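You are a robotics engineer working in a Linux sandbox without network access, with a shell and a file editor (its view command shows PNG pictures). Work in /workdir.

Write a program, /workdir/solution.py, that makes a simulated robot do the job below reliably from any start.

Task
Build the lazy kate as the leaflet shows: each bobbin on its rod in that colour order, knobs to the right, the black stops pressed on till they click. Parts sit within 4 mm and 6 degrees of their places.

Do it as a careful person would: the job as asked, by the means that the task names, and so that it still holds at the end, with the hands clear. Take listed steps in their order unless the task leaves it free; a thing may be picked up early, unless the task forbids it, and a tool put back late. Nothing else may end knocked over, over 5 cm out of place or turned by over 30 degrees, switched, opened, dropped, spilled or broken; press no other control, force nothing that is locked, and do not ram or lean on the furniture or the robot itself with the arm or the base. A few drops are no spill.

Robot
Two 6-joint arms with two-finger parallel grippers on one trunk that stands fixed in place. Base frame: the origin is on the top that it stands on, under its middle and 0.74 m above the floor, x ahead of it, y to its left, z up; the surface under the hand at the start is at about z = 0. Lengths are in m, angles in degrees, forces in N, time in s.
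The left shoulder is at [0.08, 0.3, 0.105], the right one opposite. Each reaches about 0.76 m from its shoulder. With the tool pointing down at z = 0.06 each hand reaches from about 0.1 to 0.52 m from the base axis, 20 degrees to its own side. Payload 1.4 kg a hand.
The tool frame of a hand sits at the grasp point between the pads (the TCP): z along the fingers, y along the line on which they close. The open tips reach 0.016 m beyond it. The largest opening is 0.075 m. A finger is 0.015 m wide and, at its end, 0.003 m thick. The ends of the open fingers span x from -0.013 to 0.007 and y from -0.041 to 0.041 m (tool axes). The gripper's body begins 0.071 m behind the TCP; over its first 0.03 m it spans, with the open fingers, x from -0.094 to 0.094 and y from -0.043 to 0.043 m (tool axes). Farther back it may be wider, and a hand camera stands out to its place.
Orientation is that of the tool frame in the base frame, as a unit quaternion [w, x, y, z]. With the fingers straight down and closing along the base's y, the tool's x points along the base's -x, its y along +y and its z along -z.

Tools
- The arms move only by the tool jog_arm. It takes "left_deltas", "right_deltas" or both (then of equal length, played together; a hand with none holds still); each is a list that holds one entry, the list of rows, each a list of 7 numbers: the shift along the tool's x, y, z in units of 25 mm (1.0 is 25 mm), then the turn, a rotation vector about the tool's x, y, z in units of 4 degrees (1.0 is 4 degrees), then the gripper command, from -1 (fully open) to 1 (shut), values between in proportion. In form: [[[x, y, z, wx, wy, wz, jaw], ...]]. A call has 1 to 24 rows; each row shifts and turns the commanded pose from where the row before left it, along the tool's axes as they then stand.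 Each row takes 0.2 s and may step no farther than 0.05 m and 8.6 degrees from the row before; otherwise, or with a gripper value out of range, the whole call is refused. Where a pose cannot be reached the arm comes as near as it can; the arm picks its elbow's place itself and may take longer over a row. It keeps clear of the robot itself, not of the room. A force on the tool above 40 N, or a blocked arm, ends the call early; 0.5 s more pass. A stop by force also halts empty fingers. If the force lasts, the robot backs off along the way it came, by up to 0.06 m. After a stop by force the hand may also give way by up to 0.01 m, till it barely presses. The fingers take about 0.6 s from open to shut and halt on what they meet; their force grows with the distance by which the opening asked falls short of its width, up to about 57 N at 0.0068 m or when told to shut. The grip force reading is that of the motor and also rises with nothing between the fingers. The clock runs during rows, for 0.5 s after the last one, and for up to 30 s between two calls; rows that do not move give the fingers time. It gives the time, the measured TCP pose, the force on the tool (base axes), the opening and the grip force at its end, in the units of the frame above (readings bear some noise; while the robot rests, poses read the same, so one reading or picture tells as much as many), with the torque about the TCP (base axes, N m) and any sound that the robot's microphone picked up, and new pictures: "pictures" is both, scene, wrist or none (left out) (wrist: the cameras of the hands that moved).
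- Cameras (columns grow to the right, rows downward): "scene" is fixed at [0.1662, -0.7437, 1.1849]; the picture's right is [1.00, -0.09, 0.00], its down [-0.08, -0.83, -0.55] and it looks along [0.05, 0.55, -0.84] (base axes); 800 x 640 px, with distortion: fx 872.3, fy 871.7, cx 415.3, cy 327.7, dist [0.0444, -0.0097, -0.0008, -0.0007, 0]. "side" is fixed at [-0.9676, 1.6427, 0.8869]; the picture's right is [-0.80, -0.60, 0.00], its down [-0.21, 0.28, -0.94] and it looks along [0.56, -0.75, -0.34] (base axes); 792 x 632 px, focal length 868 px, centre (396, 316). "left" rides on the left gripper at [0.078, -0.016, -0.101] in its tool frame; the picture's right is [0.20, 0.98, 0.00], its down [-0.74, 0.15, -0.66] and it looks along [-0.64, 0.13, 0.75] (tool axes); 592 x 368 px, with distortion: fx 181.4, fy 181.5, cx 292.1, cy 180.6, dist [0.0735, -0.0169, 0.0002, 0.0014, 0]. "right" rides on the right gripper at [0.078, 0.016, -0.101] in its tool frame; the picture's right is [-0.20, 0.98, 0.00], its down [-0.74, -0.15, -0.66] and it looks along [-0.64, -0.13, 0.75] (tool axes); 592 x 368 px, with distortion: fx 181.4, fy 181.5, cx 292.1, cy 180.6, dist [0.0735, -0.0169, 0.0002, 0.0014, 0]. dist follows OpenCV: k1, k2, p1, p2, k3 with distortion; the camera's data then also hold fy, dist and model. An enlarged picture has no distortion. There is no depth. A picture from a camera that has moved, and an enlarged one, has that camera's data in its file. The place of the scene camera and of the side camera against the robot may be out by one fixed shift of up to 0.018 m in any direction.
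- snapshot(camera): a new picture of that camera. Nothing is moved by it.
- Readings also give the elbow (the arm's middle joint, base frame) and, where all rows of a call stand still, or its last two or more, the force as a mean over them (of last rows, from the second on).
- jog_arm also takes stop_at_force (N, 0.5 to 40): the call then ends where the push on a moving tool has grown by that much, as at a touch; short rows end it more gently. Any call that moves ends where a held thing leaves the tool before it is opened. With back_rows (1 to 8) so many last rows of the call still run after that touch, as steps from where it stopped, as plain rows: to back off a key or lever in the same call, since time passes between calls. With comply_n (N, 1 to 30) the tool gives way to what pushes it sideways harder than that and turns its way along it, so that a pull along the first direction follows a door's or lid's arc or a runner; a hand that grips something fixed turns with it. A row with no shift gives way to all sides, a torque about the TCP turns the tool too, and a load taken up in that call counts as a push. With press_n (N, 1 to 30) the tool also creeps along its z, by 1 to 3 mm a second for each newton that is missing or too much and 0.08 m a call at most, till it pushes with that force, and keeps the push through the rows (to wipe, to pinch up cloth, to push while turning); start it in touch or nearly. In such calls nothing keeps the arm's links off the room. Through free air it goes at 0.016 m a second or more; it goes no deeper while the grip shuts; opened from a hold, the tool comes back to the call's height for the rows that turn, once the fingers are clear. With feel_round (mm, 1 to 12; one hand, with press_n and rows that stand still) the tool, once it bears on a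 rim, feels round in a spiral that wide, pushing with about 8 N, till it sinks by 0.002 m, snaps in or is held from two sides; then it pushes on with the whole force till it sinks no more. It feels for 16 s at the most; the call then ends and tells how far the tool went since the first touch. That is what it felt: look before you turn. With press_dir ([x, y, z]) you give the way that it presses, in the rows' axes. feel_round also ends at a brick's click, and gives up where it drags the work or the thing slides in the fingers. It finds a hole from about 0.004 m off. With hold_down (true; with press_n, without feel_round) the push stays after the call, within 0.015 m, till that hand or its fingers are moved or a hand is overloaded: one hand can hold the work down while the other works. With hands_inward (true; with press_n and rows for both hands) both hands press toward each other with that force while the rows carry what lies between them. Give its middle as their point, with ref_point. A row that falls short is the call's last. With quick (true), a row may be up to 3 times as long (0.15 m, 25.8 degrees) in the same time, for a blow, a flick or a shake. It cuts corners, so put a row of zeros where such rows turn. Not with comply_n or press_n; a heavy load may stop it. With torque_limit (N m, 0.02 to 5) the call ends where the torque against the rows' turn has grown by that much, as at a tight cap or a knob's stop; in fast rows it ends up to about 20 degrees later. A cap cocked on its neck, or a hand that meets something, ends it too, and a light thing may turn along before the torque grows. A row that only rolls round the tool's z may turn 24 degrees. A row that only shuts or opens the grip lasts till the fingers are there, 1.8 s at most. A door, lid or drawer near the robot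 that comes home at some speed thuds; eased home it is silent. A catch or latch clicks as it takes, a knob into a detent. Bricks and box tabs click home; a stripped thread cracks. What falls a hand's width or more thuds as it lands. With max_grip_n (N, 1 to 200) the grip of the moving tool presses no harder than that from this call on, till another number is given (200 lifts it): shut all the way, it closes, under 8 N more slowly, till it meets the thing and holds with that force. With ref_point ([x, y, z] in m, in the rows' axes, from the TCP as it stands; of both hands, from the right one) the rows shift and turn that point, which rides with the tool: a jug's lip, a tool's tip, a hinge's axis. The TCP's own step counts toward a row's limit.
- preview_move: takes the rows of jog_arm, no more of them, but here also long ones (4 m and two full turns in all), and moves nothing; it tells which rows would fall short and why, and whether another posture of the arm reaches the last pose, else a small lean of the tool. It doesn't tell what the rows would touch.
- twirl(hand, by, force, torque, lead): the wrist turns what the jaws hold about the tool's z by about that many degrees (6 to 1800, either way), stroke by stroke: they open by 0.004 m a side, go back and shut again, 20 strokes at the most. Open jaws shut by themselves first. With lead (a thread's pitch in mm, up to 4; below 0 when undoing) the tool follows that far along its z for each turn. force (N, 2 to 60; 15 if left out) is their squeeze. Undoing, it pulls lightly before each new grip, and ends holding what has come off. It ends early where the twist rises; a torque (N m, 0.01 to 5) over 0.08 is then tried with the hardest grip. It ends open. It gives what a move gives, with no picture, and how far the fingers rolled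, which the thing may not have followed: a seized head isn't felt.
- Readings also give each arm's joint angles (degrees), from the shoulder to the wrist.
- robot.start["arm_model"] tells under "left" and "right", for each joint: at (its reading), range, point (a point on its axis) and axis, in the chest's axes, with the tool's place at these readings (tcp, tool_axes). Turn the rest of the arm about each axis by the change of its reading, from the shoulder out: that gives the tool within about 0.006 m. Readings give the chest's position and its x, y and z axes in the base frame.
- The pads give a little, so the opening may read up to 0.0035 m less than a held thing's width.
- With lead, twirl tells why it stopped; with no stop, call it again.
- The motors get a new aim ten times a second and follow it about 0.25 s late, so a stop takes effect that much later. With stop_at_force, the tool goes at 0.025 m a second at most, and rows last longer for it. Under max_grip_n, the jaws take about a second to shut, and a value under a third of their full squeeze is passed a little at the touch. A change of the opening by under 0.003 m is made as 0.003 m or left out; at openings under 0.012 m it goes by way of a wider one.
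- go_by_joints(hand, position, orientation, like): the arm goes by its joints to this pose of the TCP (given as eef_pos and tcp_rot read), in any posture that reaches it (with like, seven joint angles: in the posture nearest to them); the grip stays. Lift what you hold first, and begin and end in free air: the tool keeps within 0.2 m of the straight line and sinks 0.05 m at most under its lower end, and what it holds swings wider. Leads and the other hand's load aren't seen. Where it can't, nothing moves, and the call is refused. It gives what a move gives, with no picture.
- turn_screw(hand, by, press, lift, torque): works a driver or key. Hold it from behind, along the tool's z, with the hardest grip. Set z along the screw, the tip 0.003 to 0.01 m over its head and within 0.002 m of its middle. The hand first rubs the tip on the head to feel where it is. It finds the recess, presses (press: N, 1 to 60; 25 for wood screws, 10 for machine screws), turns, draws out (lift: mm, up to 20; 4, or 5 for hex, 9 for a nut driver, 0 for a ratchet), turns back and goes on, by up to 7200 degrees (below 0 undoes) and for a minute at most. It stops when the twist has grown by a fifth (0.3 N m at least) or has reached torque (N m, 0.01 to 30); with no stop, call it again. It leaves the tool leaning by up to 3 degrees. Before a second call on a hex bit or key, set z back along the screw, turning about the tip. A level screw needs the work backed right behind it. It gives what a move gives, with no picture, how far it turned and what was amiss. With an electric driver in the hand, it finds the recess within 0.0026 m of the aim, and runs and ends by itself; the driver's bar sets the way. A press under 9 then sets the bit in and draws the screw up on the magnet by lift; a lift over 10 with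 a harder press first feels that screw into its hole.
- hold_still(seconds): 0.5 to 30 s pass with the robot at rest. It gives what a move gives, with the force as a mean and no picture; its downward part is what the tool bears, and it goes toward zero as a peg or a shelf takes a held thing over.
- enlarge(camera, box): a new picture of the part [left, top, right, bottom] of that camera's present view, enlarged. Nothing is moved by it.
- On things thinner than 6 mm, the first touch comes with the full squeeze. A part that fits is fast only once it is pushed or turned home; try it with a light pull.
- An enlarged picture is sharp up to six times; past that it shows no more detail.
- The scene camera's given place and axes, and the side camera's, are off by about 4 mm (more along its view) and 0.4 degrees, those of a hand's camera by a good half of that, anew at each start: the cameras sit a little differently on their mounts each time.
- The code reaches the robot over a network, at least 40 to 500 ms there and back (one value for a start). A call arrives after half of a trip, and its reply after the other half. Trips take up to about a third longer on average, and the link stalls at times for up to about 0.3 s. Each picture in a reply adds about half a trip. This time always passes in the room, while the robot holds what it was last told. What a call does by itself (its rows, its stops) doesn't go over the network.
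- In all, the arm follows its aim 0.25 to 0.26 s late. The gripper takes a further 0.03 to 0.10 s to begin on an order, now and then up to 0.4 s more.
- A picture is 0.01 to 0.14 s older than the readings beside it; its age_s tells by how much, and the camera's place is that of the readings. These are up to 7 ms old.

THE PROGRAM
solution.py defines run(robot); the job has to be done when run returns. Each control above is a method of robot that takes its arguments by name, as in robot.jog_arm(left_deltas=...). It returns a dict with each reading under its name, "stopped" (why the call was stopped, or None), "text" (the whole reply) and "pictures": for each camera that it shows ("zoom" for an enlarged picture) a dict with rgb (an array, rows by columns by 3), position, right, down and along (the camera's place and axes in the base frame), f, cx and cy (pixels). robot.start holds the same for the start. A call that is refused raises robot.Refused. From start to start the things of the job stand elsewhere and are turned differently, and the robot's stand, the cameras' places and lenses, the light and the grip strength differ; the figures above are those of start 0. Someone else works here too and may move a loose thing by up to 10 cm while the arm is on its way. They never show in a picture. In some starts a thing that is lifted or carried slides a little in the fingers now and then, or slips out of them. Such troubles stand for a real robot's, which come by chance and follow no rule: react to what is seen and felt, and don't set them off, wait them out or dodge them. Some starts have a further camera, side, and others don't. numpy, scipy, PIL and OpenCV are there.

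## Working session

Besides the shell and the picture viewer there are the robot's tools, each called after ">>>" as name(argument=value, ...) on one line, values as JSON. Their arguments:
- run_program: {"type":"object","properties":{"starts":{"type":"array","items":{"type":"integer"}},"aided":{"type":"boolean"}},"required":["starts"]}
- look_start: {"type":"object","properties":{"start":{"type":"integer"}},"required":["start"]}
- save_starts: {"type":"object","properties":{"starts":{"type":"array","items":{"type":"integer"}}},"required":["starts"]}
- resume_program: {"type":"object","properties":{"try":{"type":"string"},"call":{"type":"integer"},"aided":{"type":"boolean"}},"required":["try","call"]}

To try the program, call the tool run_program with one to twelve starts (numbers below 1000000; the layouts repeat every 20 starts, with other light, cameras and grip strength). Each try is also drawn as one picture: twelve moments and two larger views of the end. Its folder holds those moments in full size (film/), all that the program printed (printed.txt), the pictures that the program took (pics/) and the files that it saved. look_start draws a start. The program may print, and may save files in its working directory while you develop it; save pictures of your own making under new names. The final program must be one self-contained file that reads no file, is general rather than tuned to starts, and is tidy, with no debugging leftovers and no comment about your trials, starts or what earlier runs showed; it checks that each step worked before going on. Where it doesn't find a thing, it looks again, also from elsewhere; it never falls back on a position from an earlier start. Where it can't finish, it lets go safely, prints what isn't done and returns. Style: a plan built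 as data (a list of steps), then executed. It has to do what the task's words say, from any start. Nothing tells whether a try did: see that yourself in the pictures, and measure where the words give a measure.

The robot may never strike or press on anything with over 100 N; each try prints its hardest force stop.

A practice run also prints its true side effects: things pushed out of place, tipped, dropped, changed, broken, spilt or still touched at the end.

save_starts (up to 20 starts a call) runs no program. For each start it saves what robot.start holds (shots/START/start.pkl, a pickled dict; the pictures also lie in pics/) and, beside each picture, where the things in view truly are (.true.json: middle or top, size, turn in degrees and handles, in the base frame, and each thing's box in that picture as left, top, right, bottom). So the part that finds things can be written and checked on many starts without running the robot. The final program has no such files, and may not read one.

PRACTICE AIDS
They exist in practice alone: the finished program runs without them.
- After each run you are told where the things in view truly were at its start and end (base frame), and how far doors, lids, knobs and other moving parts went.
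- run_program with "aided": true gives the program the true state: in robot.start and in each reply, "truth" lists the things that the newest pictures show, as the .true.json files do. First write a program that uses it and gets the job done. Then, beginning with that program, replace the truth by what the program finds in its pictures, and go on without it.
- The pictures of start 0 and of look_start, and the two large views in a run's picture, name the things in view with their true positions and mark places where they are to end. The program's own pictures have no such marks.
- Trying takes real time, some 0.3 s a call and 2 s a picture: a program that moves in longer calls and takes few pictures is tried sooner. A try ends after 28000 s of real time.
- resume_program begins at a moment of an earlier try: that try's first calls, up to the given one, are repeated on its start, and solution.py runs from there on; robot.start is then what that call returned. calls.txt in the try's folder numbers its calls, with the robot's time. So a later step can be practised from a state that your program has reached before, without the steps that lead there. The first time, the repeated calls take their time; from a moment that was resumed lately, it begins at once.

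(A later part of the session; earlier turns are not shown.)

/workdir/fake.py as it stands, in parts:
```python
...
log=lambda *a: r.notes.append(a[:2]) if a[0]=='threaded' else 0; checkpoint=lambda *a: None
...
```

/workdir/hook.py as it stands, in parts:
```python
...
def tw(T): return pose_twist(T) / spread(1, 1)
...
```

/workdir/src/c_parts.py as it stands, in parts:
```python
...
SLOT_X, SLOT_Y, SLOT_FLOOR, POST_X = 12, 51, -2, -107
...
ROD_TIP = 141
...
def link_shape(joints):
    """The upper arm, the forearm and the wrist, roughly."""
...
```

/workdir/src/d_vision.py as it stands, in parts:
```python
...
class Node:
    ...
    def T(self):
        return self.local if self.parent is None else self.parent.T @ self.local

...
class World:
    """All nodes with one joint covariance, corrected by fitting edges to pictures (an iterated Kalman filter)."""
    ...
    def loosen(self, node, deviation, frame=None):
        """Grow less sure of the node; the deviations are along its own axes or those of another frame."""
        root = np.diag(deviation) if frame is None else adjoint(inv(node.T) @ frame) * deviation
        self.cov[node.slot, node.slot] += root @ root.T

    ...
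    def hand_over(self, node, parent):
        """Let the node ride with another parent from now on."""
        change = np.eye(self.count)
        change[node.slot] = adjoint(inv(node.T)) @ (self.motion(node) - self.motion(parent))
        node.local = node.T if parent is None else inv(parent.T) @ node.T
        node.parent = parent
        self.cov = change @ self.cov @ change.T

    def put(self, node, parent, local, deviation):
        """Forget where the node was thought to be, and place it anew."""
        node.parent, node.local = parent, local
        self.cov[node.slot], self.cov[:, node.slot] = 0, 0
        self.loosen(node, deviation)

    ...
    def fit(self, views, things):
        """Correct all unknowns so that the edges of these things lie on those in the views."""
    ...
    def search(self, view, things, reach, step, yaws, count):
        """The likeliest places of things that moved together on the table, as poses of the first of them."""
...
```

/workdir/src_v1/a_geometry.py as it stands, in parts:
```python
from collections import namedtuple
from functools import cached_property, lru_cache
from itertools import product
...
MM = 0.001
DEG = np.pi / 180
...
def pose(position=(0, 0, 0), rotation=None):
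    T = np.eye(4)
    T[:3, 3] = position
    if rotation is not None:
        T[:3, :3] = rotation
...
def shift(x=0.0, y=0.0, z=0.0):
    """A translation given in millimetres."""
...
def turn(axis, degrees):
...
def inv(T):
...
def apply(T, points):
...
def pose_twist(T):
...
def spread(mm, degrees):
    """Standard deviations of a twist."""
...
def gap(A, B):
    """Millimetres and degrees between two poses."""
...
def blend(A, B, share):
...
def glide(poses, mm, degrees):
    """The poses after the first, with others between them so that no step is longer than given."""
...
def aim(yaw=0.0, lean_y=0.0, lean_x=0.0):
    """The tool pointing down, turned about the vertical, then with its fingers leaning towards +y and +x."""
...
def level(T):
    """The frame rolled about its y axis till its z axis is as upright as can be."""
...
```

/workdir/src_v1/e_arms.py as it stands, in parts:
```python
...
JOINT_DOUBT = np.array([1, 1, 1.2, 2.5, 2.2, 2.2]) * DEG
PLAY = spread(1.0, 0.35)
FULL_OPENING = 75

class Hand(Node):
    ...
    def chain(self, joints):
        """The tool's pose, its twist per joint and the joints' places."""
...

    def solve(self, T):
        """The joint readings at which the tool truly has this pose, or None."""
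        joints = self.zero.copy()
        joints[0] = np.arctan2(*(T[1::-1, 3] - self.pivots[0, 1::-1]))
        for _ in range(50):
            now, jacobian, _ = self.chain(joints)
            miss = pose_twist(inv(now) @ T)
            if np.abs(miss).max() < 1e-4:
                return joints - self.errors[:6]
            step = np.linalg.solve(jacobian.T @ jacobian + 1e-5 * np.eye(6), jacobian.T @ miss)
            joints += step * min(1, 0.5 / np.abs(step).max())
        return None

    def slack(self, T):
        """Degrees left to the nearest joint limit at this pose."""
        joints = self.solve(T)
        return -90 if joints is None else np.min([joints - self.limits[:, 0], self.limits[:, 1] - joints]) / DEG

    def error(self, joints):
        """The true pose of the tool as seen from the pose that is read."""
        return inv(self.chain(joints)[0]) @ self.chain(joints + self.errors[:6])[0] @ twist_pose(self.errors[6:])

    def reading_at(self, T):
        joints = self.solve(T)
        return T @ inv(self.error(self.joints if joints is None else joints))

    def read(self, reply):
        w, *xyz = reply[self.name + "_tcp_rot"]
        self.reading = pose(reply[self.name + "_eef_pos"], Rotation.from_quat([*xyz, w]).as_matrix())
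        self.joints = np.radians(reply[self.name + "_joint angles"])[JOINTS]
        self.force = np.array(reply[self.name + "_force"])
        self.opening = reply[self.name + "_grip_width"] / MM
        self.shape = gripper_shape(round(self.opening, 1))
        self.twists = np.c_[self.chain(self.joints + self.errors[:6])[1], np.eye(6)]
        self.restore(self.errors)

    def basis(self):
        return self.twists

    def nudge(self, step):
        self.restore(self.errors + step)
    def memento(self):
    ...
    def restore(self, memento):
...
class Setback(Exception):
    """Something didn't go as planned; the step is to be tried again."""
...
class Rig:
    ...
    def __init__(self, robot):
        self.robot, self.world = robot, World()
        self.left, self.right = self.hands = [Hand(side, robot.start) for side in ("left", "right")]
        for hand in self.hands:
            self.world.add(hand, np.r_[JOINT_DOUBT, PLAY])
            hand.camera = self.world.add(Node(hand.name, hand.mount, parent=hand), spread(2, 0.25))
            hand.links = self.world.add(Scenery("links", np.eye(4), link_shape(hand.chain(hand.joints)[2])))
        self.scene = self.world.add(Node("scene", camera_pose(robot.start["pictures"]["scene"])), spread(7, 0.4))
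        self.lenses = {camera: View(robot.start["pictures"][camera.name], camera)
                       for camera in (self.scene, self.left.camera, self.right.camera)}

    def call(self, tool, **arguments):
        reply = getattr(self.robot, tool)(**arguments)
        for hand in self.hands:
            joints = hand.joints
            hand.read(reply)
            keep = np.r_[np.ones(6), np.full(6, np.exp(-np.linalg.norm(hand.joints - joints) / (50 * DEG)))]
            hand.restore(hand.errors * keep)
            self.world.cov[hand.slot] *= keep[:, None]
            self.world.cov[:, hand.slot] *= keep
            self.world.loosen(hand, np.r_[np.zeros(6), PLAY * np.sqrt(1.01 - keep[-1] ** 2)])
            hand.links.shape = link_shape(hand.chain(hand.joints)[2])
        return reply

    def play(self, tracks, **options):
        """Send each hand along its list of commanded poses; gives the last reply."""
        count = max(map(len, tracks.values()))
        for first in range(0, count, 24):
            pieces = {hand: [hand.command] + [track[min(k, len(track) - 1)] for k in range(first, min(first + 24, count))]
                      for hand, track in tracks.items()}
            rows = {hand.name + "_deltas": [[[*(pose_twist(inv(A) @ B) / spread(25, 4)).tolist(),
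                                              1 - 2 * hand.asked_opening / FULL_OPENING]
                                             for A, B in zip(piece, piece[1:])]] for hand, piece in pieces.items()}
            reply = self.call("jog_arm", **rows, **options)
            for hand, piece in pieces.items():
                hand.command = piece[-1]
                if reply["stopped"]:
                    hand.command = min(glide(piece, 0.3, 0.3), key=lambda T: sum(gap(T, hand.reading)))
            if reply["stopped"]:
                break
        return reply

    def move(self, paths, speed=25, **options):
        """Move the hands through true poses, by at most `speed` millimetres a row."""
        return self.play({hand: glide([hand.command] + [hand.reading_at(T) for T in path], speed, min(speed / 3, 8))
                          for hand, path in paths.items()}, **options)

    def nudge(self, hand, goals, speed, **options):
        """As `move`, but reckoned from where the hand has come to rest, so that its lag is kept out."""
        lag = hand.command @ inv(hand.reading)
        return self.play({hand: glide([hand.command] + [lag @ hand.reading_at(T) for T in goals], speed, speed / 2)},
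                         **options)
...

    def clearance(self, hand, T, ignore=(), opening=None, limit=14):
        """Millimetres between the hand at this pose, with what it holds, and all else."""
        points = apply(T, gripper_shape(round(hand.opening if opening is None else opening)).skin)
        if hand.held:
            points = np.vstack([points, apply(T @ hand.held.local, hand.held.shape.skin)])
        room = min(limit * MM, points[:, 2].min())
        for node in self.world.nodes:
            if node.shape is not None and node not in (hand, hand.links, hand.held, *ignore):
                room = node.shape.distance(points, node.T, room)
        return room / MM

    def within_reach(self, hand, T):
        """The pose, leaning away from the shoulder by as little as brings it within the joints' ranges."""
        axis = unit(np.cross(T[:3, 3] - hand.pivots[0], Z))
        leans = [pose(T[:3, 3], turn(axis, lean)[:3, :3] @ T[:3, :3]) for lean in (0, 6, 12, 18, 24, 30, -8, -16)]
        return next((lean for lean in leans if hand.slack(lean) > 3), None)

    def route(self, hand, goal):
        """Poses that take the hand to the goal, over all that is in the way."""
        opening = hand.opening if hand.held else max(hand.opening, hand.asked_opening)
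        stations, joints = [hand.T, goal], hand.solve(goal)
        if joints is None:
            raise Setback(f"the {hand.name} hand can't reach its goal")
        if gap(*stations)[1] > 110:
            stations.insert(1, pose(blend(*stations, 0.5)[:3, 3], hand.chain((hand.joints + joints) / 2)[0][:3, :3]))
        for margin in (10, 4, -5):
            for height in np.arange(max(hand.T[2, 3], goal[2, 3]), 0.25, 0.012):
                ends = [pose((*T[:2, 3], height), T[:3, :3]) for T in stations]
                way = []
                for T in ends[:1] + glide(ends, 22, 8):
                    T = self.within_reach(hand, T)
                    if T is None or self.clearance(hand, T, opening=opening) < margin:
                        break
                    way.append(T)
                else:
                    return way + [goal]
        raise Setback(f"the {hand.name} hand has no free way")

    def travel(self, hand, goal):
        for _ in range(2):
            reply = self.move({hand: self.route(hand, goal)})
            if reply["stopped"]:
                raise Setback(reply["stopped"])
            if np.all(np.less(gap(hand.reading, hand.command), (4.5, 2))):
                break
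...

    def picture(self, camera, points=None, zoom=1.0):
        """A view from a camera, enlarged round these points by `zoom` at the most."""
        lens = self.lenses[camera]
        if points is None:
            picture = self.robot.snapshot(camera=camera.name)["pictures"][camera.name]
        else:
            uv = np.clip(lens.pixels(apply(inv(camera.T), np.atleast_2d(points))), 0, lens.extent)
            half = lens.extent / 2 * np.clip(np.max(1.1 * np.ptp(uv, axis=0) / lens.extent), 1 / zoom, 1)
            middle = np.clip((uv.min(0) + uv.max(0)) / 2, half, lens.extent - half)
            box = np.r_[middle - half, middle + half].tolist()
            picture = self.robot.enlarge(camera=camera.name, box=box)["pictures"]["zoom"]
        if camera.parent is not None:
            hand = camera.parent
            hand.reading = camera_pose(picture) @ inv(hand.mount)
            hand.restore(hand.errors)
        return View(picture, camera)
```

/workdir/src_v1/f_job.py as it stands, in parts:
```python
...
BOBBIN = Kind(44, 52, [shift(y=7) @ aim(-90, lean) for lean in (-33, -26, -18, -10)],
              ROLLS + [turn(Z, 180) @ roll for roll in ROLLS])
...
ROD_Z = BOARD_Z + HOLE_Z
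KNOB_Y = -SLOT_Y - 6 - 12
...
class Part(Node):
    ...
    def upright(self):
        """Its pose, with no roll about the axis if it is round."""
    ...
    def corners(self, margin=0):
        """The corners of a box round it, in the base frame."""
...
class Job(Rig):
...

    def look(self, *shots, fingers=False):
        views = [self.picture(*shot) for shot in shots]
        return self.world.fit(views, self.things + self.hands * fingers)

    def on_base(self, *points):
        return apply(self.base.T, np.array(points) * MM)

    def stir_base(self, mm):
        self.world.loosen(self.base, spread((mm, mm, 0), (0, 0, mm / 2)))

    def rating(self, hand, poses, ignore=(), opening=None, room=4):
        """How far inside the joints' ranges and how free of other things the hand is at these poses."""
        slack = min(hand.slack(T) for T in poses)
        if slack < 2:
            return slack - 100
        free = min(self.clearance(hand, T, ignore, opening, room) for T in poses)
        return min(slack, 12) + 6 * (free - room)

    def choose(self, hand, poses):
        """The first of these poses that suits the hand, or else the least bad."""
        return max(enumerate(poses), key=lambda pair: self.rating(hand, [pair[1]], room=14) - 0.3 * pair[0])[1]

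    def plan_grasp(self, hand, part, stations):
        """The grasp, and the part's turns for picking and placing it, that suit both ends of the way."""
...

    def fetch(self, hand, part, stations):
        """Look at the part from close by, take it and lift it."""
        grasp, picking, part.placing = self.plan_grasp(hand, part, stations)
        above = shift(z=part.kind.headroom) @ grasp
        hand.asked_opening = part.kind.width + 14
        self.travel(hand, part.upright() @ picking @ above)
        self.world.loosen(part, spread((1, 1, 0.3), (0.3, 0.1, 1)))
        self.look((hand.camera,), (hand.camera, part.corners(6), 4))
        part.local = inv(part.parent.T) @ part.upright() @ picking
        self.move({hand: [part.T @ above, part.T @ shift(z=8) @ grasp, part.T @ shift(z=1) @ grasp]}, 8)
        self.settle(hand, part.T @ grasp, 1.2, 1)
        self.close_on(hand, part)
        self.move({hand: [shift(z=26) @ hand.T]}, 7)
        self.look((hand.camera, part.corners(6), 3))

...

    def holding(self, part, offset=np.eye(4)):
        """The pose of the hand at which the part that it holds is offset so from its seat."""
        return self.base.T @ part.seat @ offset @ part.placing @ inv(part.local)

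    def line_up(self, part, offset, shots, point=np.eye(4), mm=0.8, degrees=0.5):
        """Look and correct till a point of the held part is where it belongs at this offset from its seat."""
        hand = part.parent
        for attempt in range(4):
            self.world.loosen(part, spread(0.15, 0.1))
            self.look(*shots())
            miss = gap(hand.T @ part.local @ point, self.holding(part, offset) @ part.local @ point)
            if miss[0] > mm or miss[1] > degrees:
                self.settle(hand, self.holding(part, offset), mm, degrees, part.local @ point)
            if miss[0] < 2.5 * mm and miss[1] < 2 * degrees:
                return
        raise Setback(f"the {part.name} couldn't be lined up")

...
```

```bash
cd /workdir && python3 - <<'EOF'
def sub(path, old, new):
    s=open(path).read(); assert s.count(old)==1,(path,old,s.count(old)); open(path,'w').write(s.replace(old,new))
def between(path, a, b, new):
    s=open(path).read(); i=s.index(a); j=s.index(b,i); open(path,'w').write(s[:i]+new+s[j:])
p='src/e_arms.py'
sub(p,'PLAY = spread(1.0, 0.35)\n','STIFFNESS = np.array([290, 290, 290, 13.5, 13.5, 13.5])  # N m per radian\nPLAY = spread(1.0, 0.35)\n')
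between(p,'    def solve(self, T):','    def slack(self, T):','''    def solve(self, T):
        """The joint readings at which the tool truly has this pose, or None."""
        joints = self.zero.copy()
        joints[0] = np.arctan2(*(T[1::-1, 3] - self.pivots[0, 1::-1]))
        for _ in range(50):
            now, jacobian, _ = self.chain(joints)
            miss = pose_twist(inv(now) @ T)
            if np.abs(miss).max() < 1e-4:
                return joints - self.errors[:6]
            step = np.linalg.solve(jacobian.T @ jacobian + 1e-5 * np.eye(6), jacobian.T @ miss)
            joints += step * min(1, 0.5 / np.abs(step).max())
        return None

    def nearest(self, T, slack=3):
        """Joint readings within their ranges that put the tool at this place, turned as nearly as can be."""
        low, high = (self.limits + np.array([slack, -slack]) * DEG).T
        joints, weights = self.solve(T), np.repeat([1, 0.01], 3)
        if joints is not None and np.all((low <= joints) & (joints <= high)):
            return joints
        joints = np.clip(self.zero if joints is None else joints, low, high)
        for _ in range(30):
            now, jacobian, _ = self.chain(joints + self.errors[:6])
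            jacobian, miss = weights[:, None] * jacobian, weights * pose_twist(inv(now) @ T)
            free = np.ones(6, bool)
            for _ in range(3):
                step = np.linalg.solve((jacobian * free).T @ (jacobian * free) + 2e-5 * np.eye(6), miss @ jacobian * free)
                free &= ~((joints <= low) & (step < 0) | (joints >= high) & (step > 0))
            joints = np.clip(joints + step * min(1, 0.3 / (np.abs(step).max() + 1e-9)), low, high)
        return joints

    def tool(self, joints):
        """The tool's true pose at these joint readings."""
        return self.chain(joints + self.errors[:6])[0]

    def feasible(self, T, slack=3):
        return self.tool(self.nearest(T, slack))

    def pushing(self, T, force, point):
        """The pose to ask of the soft joints so that the tool stays at T while it pushes so at a point."""
        joints = self.nearest(T, 0)
        now, jacobian, _ = self.chain(joints + self.errors[:6])
        wrench = np.r_[force @ T[:3, :3], np.cross(point - T[:3, 3], force) @ T[:3, :3]]
        return T @ inv(now) @ self.tool(joints + wrench @ jacobian / STIFFNESS)

''')
sub(p,'''        self.robot, self.world = robot, World()
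''','''        self.robot, self.world, self.clicks = robot, World(), 0
''')
between(p,'    def call(self, tool, **arguments):','    def clearance(self','''    def call(self, tool, **arguments):
        reply = getattr(self.robot, tool)(**arguments)
        self.clicks += len(re.findall("heard:.*(?:snap|click)", reply["text"]))
        for hand in self.hands:
            joints = hand.joints
            hand.read(reply)
            keep = np.r_[np.ones(6), np.full(6, np.exp(-np.linalg.norm(hand.joints - joints) / (50 * DEG)))]
            hand.restore(hand.errors * keep)
            self.world.cov[hand.slot] *= keep[:, None]
            self.world.cov[:, hand.slot] *= keep
            self.world.loosen(hand, np.r_[np.zeros(6), PLAY * np.sqrt(1.01 - keep[-1] ** 2)])
            hand.links.shape = link_shape(hand.chain(hand.joints)[2])
        return reply

    def play(self, tracks):
        """Send each hand along its list of commanded poses; tells whether all of them were within reach."""
        count = max(map(len, tracks.values()))
        for first in range(0, count, 24):
            pieces = {hand: [hand.command] + [track[min(k, len(track) - 1)] for k in range(first, min(first + 24, count))]
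                      for hand, track in tracks.items()}
            rows = {hand.name + "_deltas": [[[*(pose_twist(inv(A) @ B) / spread(25, 4)).tolist(),
                                              1 - 2 * hand.asked_opening / FULL_OPENING]
                                             for A, B in zip(piece, piece[1:])]] for hand, piece in pieces.items()}
            reply = self.call("jog_arm", **rows)
            short = [hand for hand in pieces if reply["stopped"] or f"{hand.name} hand out of reach" in reply["text"]]
            for hand, piece in pieces.items():
                hand.command = hand.presumed_command() if hand in short else piece[-1]
            if reply["stopped"]:
                raise Setback(reply["stopped"])
            for hand in self.hands:
                if hand.held and not hand.grips(hand.held):
                    raise Setback(f"the {hand.held.name} slipped from the fingers")
            if short:
                return False
        return True

    def move(self, paths, speed=25):
        """Move the hands through true poses, by at most `speed` millimetres a row."""
        return self.play({hand: glide([hand.command] + [hand.reading_at(T) for T in path], speed, min(speed / 3, 8))
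                          for hand, path in paths.items()})

    def nudge(self, hand, goals, speed):
        """As `move`, but reckoned from where the hand has come to rest, so that its lag is kept out."""
        lag = hand.command @ inv(hand.reading)
        self.play({hand: glide([hand.command] + [lag @ hand.reading_at(T) for T in goals], speed, speed / 2)})

    def settle(self, hand, goal, mm=1.0, degrees=0.6, point=np.eye(4)):
        """Work a point that rides with the hand towards its goal, against the friction of the joints."""
        for _ in range(4):
            miss = gap(hand.T @ point, goal @ point)
            if miss[0] < mm and miss[1] < degrees:
                break
            share = np.clip(1 - 1 / max(miss[0], 1), 0.55, 1)
            self.play({hand: glide([hand.command, hand.command @ inv(hand.T) @ blend(hand.T, goal, share)], 4, 2)})

    def grip(self, hand, opening):
        hand.asked_opening = opening
        self.play({hand: [hand.command] * 2})

''')
between(p,'    def within_reach(self','    def picture(self','''    def route(self, hand, goal):
        """Poses that take the hand up, across by its joints and down to the goal, clear of all that is in the way."""
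        opening = hand.opening if hand.held else max(hand.opening, hand.asked_opening)
        if hand.slack(goal) < 0:
            raise Setback(f"the {hand.name} hand can't reach its goal")
        rooms = [self.clearance(hand, T, opening=opening) - 3 for T in (hand.T, goal)]
        for margin in (10, 4, -5):
            for height in np.arange(max(hand.T[2, 3], goal[2, 3]), 0.26, 0.012):
                first, last = (hand.nearest(pose((*T[:2, 3], height), T[:3, :3])) for T in (hand.T, goal))
                count = int(max(np.abs(last - first).max() / (6 * DEG), gap(hand.tool(first), hand.tool(last))[0] / 22)) + 1
                across = [hand.tool(joints) for joints in np.linspace(first, last, count + 1)]
                up, down = glide([hand.T, across[0]], 22, 6)[:-1], glide([across[-1], goal], 22, 6)
                legs = (across, margin), (up, min(margin, rooms[0])), (down, min(margin, rooms[1]))
                if all(self.clearance(hand, T, opening=opening) >= room for leg, room in legs for T in leg):
                    return [hand.feasible(T, 1) for T in up] + across + [hand.feasible(T, 1) for T in down[:-1]] + [goal]
        raise Setback(f"the {hand.name} hand has no free way")

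    def travel(self, hand, goal):
        for _ in range(2):
            self.move({hand: self.route(hand, goal)}, 28)
            if np.any(np.greater(gap(hand.reading, hand.command), (6, 2.5))):
                hand.command = hand.reading
            if np.all(np.less(gap(hand.T, goal), (7, 3))):
                return
        raise Setback(f"the {hand.name} hand didn't get to its goal")

''')
sub(p,'''    def read(self, reply):
''','''    def presumed_command(self):
        """What the joints are aiming at after a call that fell short, as the force tells."""
        if np.linalg.norm(self.force) < 10:
            return self.reading
        return self.reading_at(self.pushing(self.T, -self.force, self.T[:3, 3]))

    def grips(self, part):
        return -5 < self.opening - part.kind.width < 2

    def read(self, reply):
''')
sub('src/a_geometry.py','from collections import namedtuple\n','import re\nfrom collections import namedtuple\n')

p='src/f_job.py'
between(p,'    def look(self, *shots','    def on_base(self','''    def look(self, *shots, fingers=False):
        """Take pictures and correct the world by them; a held part may have slid in the fingers."""
        self.views = [self.picture(*shot) for shot in shots]
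        self.support = self.world.fit(self.views, self.things + self.hands * fingers)
        for hand in self.hands:
            if hand.held:
                self.refit(hand.held, spread((6, 0.3, 6), (0.5, 5, 0.5)), hand.T)

    def refit(self, part, deviation, frame=None):
        """Where the last pictures bear a part out poorly, try whether it fits them clearly better nearby."""
        found, total = self.support.get(part, (0, 0))
        if total < 15 or found > 0.78 * total:
            return
        kept = self.world.memento()
        self.world.loosen(part, deviation, frame)
        better = self.world.fit(self.views, [part]).get(part, (0, 0))
        if better[0] - 0.4 * better[1] > found - 0.3 * total + 3:
            self.support[part] = better
            log("REFIT", part.name, (found, total), better, tw(inv(kept[0][self.world.nodes.index(part)]) @ part.local))
        else:
            self.world.restore(kept)

''')
between(p,'    def fetch(self, hand','    def holding(self','''    def grasp(self, hand, part, stations):
        """Look at the part from close by and shut the fingers on it."""
        grasp, picking, part.placing = self.plan_grasp(hand, part, stations)
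        above = shift(z=part.kind.headroom) @ grasp
        hand.asked_opening = part.kind.width + 14
        self.travel(hand, part.upright() @ picking @ above)
        self.world.loosen(part, spread((1, 1, 0.3), (0.3, 0.1, 1)))
        self.look((hand.camera,), (hand.camera, part.corners(6), 4))
        self.refit(part, spread((6, 6, 0.5), (0.5, 0.1, 6)))
        found, total = self.support.get(part, (0, 0))
        if found < 0.4 * total:
            raise Setback(f"the {part.name} isn't where it was")
        part.local = inv(part.parent.T) @ part.upright() @ picking
        self.move({hand: [part.T @ above, part.T @ shift(z=8) @ grasp, part.T @ shift(z=1) @ grasp]}, 8)
        self.settle(hand, part.T @ grasp, 1.3, 1)
        self.grip(hand, 0)
        if not hand.grips(part):
            raise Setback(f"the fingers missed the {part.name}")
        self.world.hand_over(part, hand)
        self.world.loosen(part, spread(0.8, 1.2))
        hand.held = part

    def fetch(self, hand, part, stations):
        if hand.held is not part:
            self.grasp(hand, part, stations)
            self.move({hand: [hand.feasible(shift(z=26) @ hand.T, 1)]}, 7)
            self.look((hand.camera, part.corners(12), 3))

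    def release(self, hand, deviation):
        """Open the fingers, leaving the part to the base, and draw them off it."""
        part, hand.held = hand.held, None
        self.world.hand_over(part, self.base)
        self.world.loosen(part, deviation)
        away = shift(*(part.T[:3, 2] * part.kind.headroom)) @ hand.T
        self.grip(hand, part.kind.width + 12)
        self.move({hand: [hand.feasible(away, 1)]}, 10)

''')
s=open(p).read(); s=s[:s.index('    def line_up(self')]
s+='''    def line_up(self, part, offset, shots, point=np.eye(4), mm=0.9, degrees=0.6):
        """Look and correct till a point of the held part is where it belongs at this offset from its seat."""
        hand = part.parent
        for attempt in range(4):
            self.world.loosen(part, spread(0.15, 0.15))
            self.look(*shots())
            miss = gap(hand.T @ part.local @ point, self.holding(part, offset) @ part.local @ point)
            self.settle(hand, self.holding(part, offset), mm, degrees, part.local @ point)
            left_over = gap(hand.T @ part.local @ point, self.holding(part, offset) @ part.local @ point)
            log("line up", part.name, np.array(miss), np.array(left_over))
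            if miss[0] < 4 and miss[1] < 2.5 and left_over[0] < 1.5 * mm and left_over[1] < 2 * degrees:
                return
        raise Setback(f"the {part.name} couldn't be lined up")

    def bear_down(self, part, newtons):
        """Press the held part into the base where it is, and ease off."""
        hand = part.parent
        self.move({hand: [hand.pushing(hand.T, -newtons * Z, part.T[:3, 3])] * 3}, 4)
        self.move({hand: [hand.T]}, 6)

    def check(self, *parts):
        for part in parts:
            self.refit(part, spread(4, 3))
            miss = part.miss()
            log("check", part.name, miss, self.support.get(part))
            if np.abs(miss[:3]).max() > 3.2 or np.abs(miss[3:]).max() > 4:
                raise Setback(f"the {part.name} isn't in its place")

    def watch_from(self, hand, places):
        """Send the free hand to the best of these poses against the base, to look on."""
        if hand.held is None:
            hand.asked_opening = 5
            self.travel(hand, self.choose(hand, [hand.feasible(self.base.T @ place, 5) for place in places]))

    # ------------------------------------------------------------ the steps

    def find_kit(self):
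        view = self.lenses[self.scene]
        guides = [self.tray, self.base] + [part for part in self.parts.values() if part.kind is BOBBIN]
        found = self.world.search(view, guides, 180, 5, (-8, -4, 0, 4, 8), 3)
        self.world.put(self.tray, None, found[0][1], spread((6, 6, 0.3), (0.05, 0.05, 2)))
        for part in self.parts.values():
            self.world.loosen(part, spread((0.7, 0.7, 0.15), (0.05, 0.05, 0.3)))
        self.world.fit([view], self.things)
        self.world.fit(list(self.lenses.values()), self.things)
        for hand, other, y in ((self.right, self.left, 260), (self.left, self.right, -260)):
            hand.asked_opening = 30
            self.travel(other, self.choose(other, [self.base.T @ shift(0, y, 115) @ aim(0, 0, lean) for lean in (10, 20, 30)]))
            self.travel(hand, self.choose(hand, [self.base.T @ shift(0, np.sign(y) * -20, 75) @ aim(0, 0, lean)
                                                 for lean in (0, 10, 20, 30)]))
            self.look((hand.camera,), (other.camera,))
            self.look((hand.camera, hand.T[:3, 3], 1.8), fingers=True)

    def stand_board(self, board):
        """Dip one corner into the slot, draw it to the slot's wall and end, then swing the board down."""
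        def tipped(x, y, depth, pitch, roll):
            return shift(x - 100, y, 12 - depth - 31) @ turn(Y, -pitch) @ turn(X, roll) @ shift(100, 0, 31)

        def shots():
            slot = self.on_base(*[(SLOT_X + x, board.seat[1, 3] / MM, z) for x in (-110, 110) for z in (0, 75)])
            return (left.camera, slot, 1.7), (right.camera, slot, 2.5)

        def look_again():
            self.world.loosen(board, spread(0.5, 1))
            self.stir_base(1)
            self.look(*shots())

        left, right = self.hands
        hover = tipped(4, -2, -5, 7, -5)
        self.fetch(left, board, [tipped(4, -2, -30, 7, -5), np.eye(4)])
        corner = inv(board.placing) @ shift(-100, 0, -31)
        self.watch_from(right, [shift(20, -200, 95) @ aim(yaw, lean, 15) for yaw, lean in ((50, 15), (35, 10), (20, 0))])
        self.travel(left, self.holding(board, tipped(4, -2, -20, 7, -5)))
        self.stir_base(0.5)
        self.look((left.camera,), (right.camera,))
        self.move({left: [self.holding(board, hover)]}, 5)
        self.line_up(board, hover, shots, corner)
        self.nudge(left, [self.holding(board, tipped(*station)) for station in (
            (4, -2, 3, 7, -5), (4, 2.5, 4, 7, -5), (4, 1, 6, 7, -2), (4, 0, 8, 6, 0))], 1.5)
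        look_again()
        depth = 10 - (inv(self.base.T) @ board.T @ corner)[2, 3] / MM
        log("dipped", depth, board.miss())
        if depth < 2.5:
            raise Setback(f"the {board.name} didn't find its slot")
        self.move({left: [self.holding(board, tipped(*station)) for station in (
            (-2.5, 0, 8, 5, 0), (-2, 0, 8, 0, 0), (0, 0, 15, 0, 0))]}, 1.5)
        self.bear_down(board, 12)
        look_again()
        self.check(board)
        self.release(left, spread(0.3, 0.7))
        self.look(*shots())
        self.check(board)

    def thread(self, bobbin, rod):
        """Start the rod in the right board, hold the bobbin in line, and push the rod through both and home."""
        def drawn(tip_y, x=0.0, z=0.0):
            """The rod with its tip there, swivelled in the right board's hole."""
            hole, lever = shift(y=-SLOT_Y - KNOB_Y), max(tip_y + SLOT_Y, 50)
            return hole @ turn(X, z / lever / DEG) @ turn(Z, -x / lever / DEG) @ inv(hole) @ shift(y=tip_y - ROD_TIP - KNOB_Y)

        def tip():
            return apply(inv(self.base.T) @ rod.T, ROD_TIP * MM * Y) / MM - [x, 0, ROD_Z]

        def from_right():
            return right.camera, self.on_base((-90, -57, 90), (115, -57, 10)), 2.5

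        def at_entry():
            return (left.camera, [rod.T[:3, 3], *self.on_base((x, 30, 60))], 2.5), from_right()

        def at_bobbin():
            return (left.camera, bobbin.corners(25), 2), from_right()

        def at_exit():
            self.hang(bobbin, rod)
            return (left.camera, self.on_base((x - 50, 60, 10), (x + 50, 60, 70), (x, -57, 70)), 3), from_right()

        left, right = self.hands
        x = rod.seat[0, 3] / MM
        if bobbin.parent is rod:
            self.world.hand_over(bobbin, self.base)
        if tip()[1] < -56 or np.abs(tip()[::2]).max() > 12:
            self.fetch(right, rod, [drawn(-75), np.eye(4)])
            self.watch_from(left, [shift(x - 10, -10, 105) @ aim(yaw, 0, lean) for yaw, lean in ((-20, 25), (-20, 35), (-35, 30), (-20, 15))])
            self.travel(right, self.holding(rod, drawn(-75)))
            self.look((left.camera,), (right.camera,))
            self.move({right: [self.holding(rod, drawn(-61))]}, 5)
            self.line_up(rod, drawn(-61), at_entry, shift(y=ROD_TIP))
        elif right.held is not rod:
            self.grasp(right, rod, [drawn(-48), np.eye(4)])
        self.nudge(right, [self.holding(rod, drawn(-47))], 2.5)
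        self.stir_base(0.5)
        self.world.loosen(rod, spread(0.2, 0.3))
        self.look(*at_entry())
        log("started", tip(), rod.miss())
        if tip()[1] < -52:
            self.move({right: [self.holding(rod, drawn(-70))]}, 5)
            raise Setback(f"the {rod.name} didn't enter the right board")

        self.fetch(left, bobbin, [shift(z=55), np.eye(4)])
        self.travel(left, self.holding(bobbin, shift(z=55)))
        self.line_up(bobbin, shift(z=52), at_bobbin, mm=1.1, degrees=0.8)
        self.nudge(left, [self.holding(bobbin)], 5)
        self.line_up(bobbin, np.eye(4), at_bobbin, mm=1.1, degrees=0.8)
        depth = next((y for y in range(30, -15, -5) if self.clearance(right, self.holding(rod, drawn(y)), self.things) > 12), -15)
        self.move({right: [self.holding(rod, drawn(depth))]}, 4)
        self.stir_base(0.5)
        self.world.loosen(rod, spread(0.3, 0.5))
        self.look(*at_bobbin())
        log("threaded", depth, tip(), rod.miss(), bobbin.miss())
        if tip()[1] < depth - 8:
            raise Setback(f"the {rod.name} didn't enter the {bobbin.name}")
        self.check(bobbin)
        self.release(left, spread(1, 1))
        self.watch_from(left, [shift(x, 125, 85) @ aim(-90, -lean, roll) for lean, roll in ((35, 0), (35, 15), (25, 0), (35, -15))])
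        for aside, above in ((0, 0.4), (0, 2), (1.5, 0.4), (-1.5, 0.4), (0, -1)):
            self.move({right: [self.holding(rod, drawn(39, aside, above))]}, 4)
            self.world.loosen(rod, spread(0.3, 0.7))
            self.line_up(rod, drawn(39, aside, above), at_exit, shift(y=ROD_TIP), 1.1, 1)
            self.nudge(right, [self.holding(rod, drawn(58, aside, above))], 2.5)
            log("second hole", tip())
            if tip()[1] > 52:
                break
        else:
            raise Setback(f"the {rod.name} didn't enter the left board")
        self.move({right: [self.holding(rod, shift(y=4))]}, 3)
        self.stir_base(1)
        self.world.loosen(rod, spread(0.3, 0.5))
        self.look(*at_exit())
        self.world.hand_over(bobbin, self.base)
        self.check(rod, bobbin)
        self.move({right: [right.T]})
        self.release(right, spread(0.5, 0.7))

    def hang(self, bobbin, rod):
        """The bobbin rides on the rod, somewhere between the boards."""
        axis = level(rod.T)
        along = apply(inv(axis), self.on_base((0, 1.5, ROD_Z))[0])[1] / MM
        self.world.put(bobbin, rod, inv(rod.T) @ axis @ shift(0, along, -1.2), spread((0.3, 1.5, 0.15), (0.15, 0, 0.3)))

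    def press_stop(self, stop, rod):
        """Hold the rod by its knob and press the stop onto its tip till it clicks."""
        def shots():
            return [(left.camera, self.on_base((x - 50, 60, 10), (x + 50, 60, 70)), 3)]

        left, right = self.hands
        x = rod.seat[0, 3] / MM
        if right.held is not rod:
            self.grasp(right, rod, [np.eye(4)])
            self.stir_base(1)
        self.fetch(left, stop, [shift(y=35), np.eye(4)])
        self.travel(left, self.holding(stop, shift(y=35)))
        self.look((left.camera,), *shots())
        self.move({left: [self.holding(stop, shift(y=18))]}, 5)
        self.line_up(stop, shift(y=18), shots)
        clicks, along = self.clicks, self.base.T[:3, 1]
        self.nudge(left, [self.holding(stop, shift(y=2))], 2)
        self.world.loosen(stop, spread(0.3, 0.7))
        self.stir_base(1)
        self.look(*shots())
        log("on tip", stop.miss(), rod.miss())
        if stop.miss()[1] - rod.miss()[1] < 10:
            places = {left: self.holding(stop, shift(y=2)), right: self.holding(rod)}
            for newtons in range(8, 29, 4):
                paths = {hand: [hand.pushing(places[hand], sign * newtons * along, places[hand] @ hand.held.local[:, 3] @ np.eye(4, 3))] * 2
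                         for hand, sign in ((left, -1), (right, 1))}
                if not self.move(paths, 6) or self.clicks > clicks:
                    break
            self.move({left: [self.holding(stop)], right: [self.holding(rod)]}, 10)
        if self.clicks == clicks:
            self.move({left: [self.holding(stop, shift(y=30))]}, 4)
            raise Setback(f"the {stop.name} didn't click")
        self.release(left, spread(1, 1))
        self.release(right, spread(0.5, 0.5))
        self.stir_base(1.5)
        self.look(*shots(), (right.camera, rod.corners(20), 3))
        self.check(stop, rod)

    def plant_post(self, post):
        def shots():
            return [(hand.camera, self.on_base((POST_X - 25, -25, 0), (POST_X + 25, 25, 80)), 4) for hand in self.hands]

        left, right = self.hands
        self.fetch(left, post, [shift(z=30), np.eye(4)])
        self.watch_from(right, [shift(x, -225, 75) @ aim(yaw, 25, 0) for x, yaw in ((-110, 80), (-100, 60), (-90, 45))])
        self.travel(left, self.holding(post, shift(z=30)))
        self.look((left.camera,), (right.camera,))
        self.move({left: [self.holding(post, shift(z=15))]}, 5)
        self.line_up(post, shift(z=15), shots, mm=0.6)
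        self.nudge(left, [self.holding(post, shift(z=9))] + [self.holding(post, shift(r * np.cos(5 * r), r * np.sin(5 * r), 8)) for r in np.arange(0.4, 2.4, 0.2)], 1.5)
        self.move({left: [self.holding(post, shift(z=-2))]}, 2)
        self.bear_down(post, 12)
        self.stir_base(1)
        self.world.loosen(post, spread(1, 1))
        self.look(*shots())
        log("pressed", post.miss())
        self.release(left, spread(0.5, 1))
        self.look(*shots())
        self.check(post)

    def recover(self):
        """After a setback: give up what has left the fingers."""
        for hand in self.hands:
            if hand.held and not hand.grips(hand.held):
                self.world.hand_over(hand.held, self.tray)
                hand.held = None
                raise RuntimeError("dropped")
            if hand.held is None and hand.asked_opening == 0:
                self.grip(hand, hand.opening + 14)


Step = namedtuple("Step", "action parts")
PLAN = [
    Step(Job.find_kit, []),
    Step(Job.stand_board, ["right board"]),
    Step(Job.stand_board, ["left board"]),
    Step(Job.thread, ["teal bobbin", "far rod"]),
    Step(Job.thread, ["yellow bobbin", "middle rod"]),
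    Step(Job.thread, ["red bobbin", "near rod"]),
    Step(Job.press_stop, ["far stop", "far rod"]),
    Step(Job.press_stop, ["middle stop", "middle rod"]),
    Step(Job.press_stop, ["near stop", "near rod"]),
    Step(Job.plant_post, ["post"]),
]
'''
open(p,'w').write(s)
EOF
cat fake.py
```

```text
"kinematic stand-in: checks reach and clearance of the whole plan"
from dev import *; import common
exec(''.join(open(f).read() for f in sorted(glob.glob('/workdir/src/*.py'))))
np.set_printoptions(precision=0,suppress=True,linewidth=200)
log=lambda *a: r.notes.append(a[:2]) if a[0]=='threaded' else 0; checkpoint=lambda *a: None
class Fake:
    class Refused(Exception): pass
    def __init__(s,i): s.start=common.start(i); s.state=dict(s.start); s.t=0; s.worst={}; s.n=0; s.pics=0
    def jog_arm(s,**kw):
        j=s.job; s.n+=1; T={h:h.reading for h in j.hands if h.name+'_deltas' in kw}; N=len(kw[list(T)[0].name+'_deltas'][0]); s.t+=0.7+0.2*N; kept={h:h.local for h in j.hands}
        for k in range(N):
            for h in T:
                r=np.array(kw[h.name+'_deltas'][0][k]); assert np.linalg.norm(r[:3])<=2 and np.linalg.norm(r[3:6])*4<=8.6,r
                T[h]=T[h]@twist_pose(r[:6]*spread(25,4)); h.local=T[h]
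            for h in T:
                w=(1-kw[h.name+'_deltas'][0][k][6])*37.5
                if w<1: w=h.held.kind.width if h.held else min(j.parts.values(),key=lambda p: np.linalg.norm(p.T[:3,3]-h.T[:3,3])+(p.kind is BASE)).kind.width
                s.state[h.name+'_grip_width']=w*MM; held,h.held=h.held,None
                near=[p for p in j.parts.values() if np.linalg.norm(p.T[:3,3]-h.T[:3,3])<0.06 and w<=(p.kind.width or 0)+1]
                c=j.clearance(h,T[h],[held]+near,w); h.held=held
                if c<-1.5 and c<s.worst.get(h.name,[0,99])[1]-2:
                    P=apply(T[h],gripper_shape(round(w)).skin); s.notes.append((s.n,h.name,[(n.name,round(d)) for n in j.world.nodes if n.shape is not None and n not in [h,h.links,held]+near for d in [n.shape.distance(P,n.T,0)/MM] if d<-1]))
                o=s.worst.setdefault(h.name,[99,99]); o[0]=min(o[0],h.slack(T[h])); o[1]=min(o[1],c)
        for h in T:
            q=np.zeros(7); q[JOINTS]=np.degrees(h.solve(T[h])); x,y,z,w=Rotation.from_matrix(T[h][:3,:3]).as_quat()
            s.state.update({h.name+'_eef_pos':T[h][:3,3],h.name+'_tcp_rot':[w,x,y,z],h.name+'_joint angles':q})
        return dict(s.state,stopped=None,text='click' if 'stop' in str(getattr(j.left.held,'name','')) and j.left.held.miss()[1]<1 else '')
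_plan=Job.plan_grasp
def plan(self,hand,part,st):
    g,a,b=_plan(self,hand,part,st); k=part.kind; idx=lambda L,T:[i for i,U in enumerate(L) if U is T][0]
    self.robot.notes.append(f"{part.name}:g{idx(k.grasps,g)},{idx(k.turns,a)},{idx(k.turns,b)}"); return g,a,b
Job.plan_grasp=plan
def look(self,*shots,**k): self.robot.pics+=len(shots); return {t:(90,100) for t in self.things}
Job.look=look
for i in map(int,sys.argv[1:]):
    r=Fake(i); j=r.job=Job(r); b=[t for t in common.truth(i) if t['name']=='lazy kate base'][0]['centre']; print('start',i,b)
    j.world.search=lambda *a: [(1,pose([b[0],b[1],0]))]; j.world.fit=lambda *a: {t:(90,100) for t in j.things}
    for st in PLAN:
        t=time.time(); r.worst={}; r.notes=[]
        try: st.action(j,*[j.parts[n] for n in st.parts])
        except Setback as e: print('   SETBACK',e,r.notes); break
        print('  ',st.action.__name__,r.notes,{k:np.array(v) for k,v in r.worst.items()},'cpu %.1f'%(time.time()-t),'sim %.0f calls %d pics %d'%(r.t,r.n,r.pics))
```

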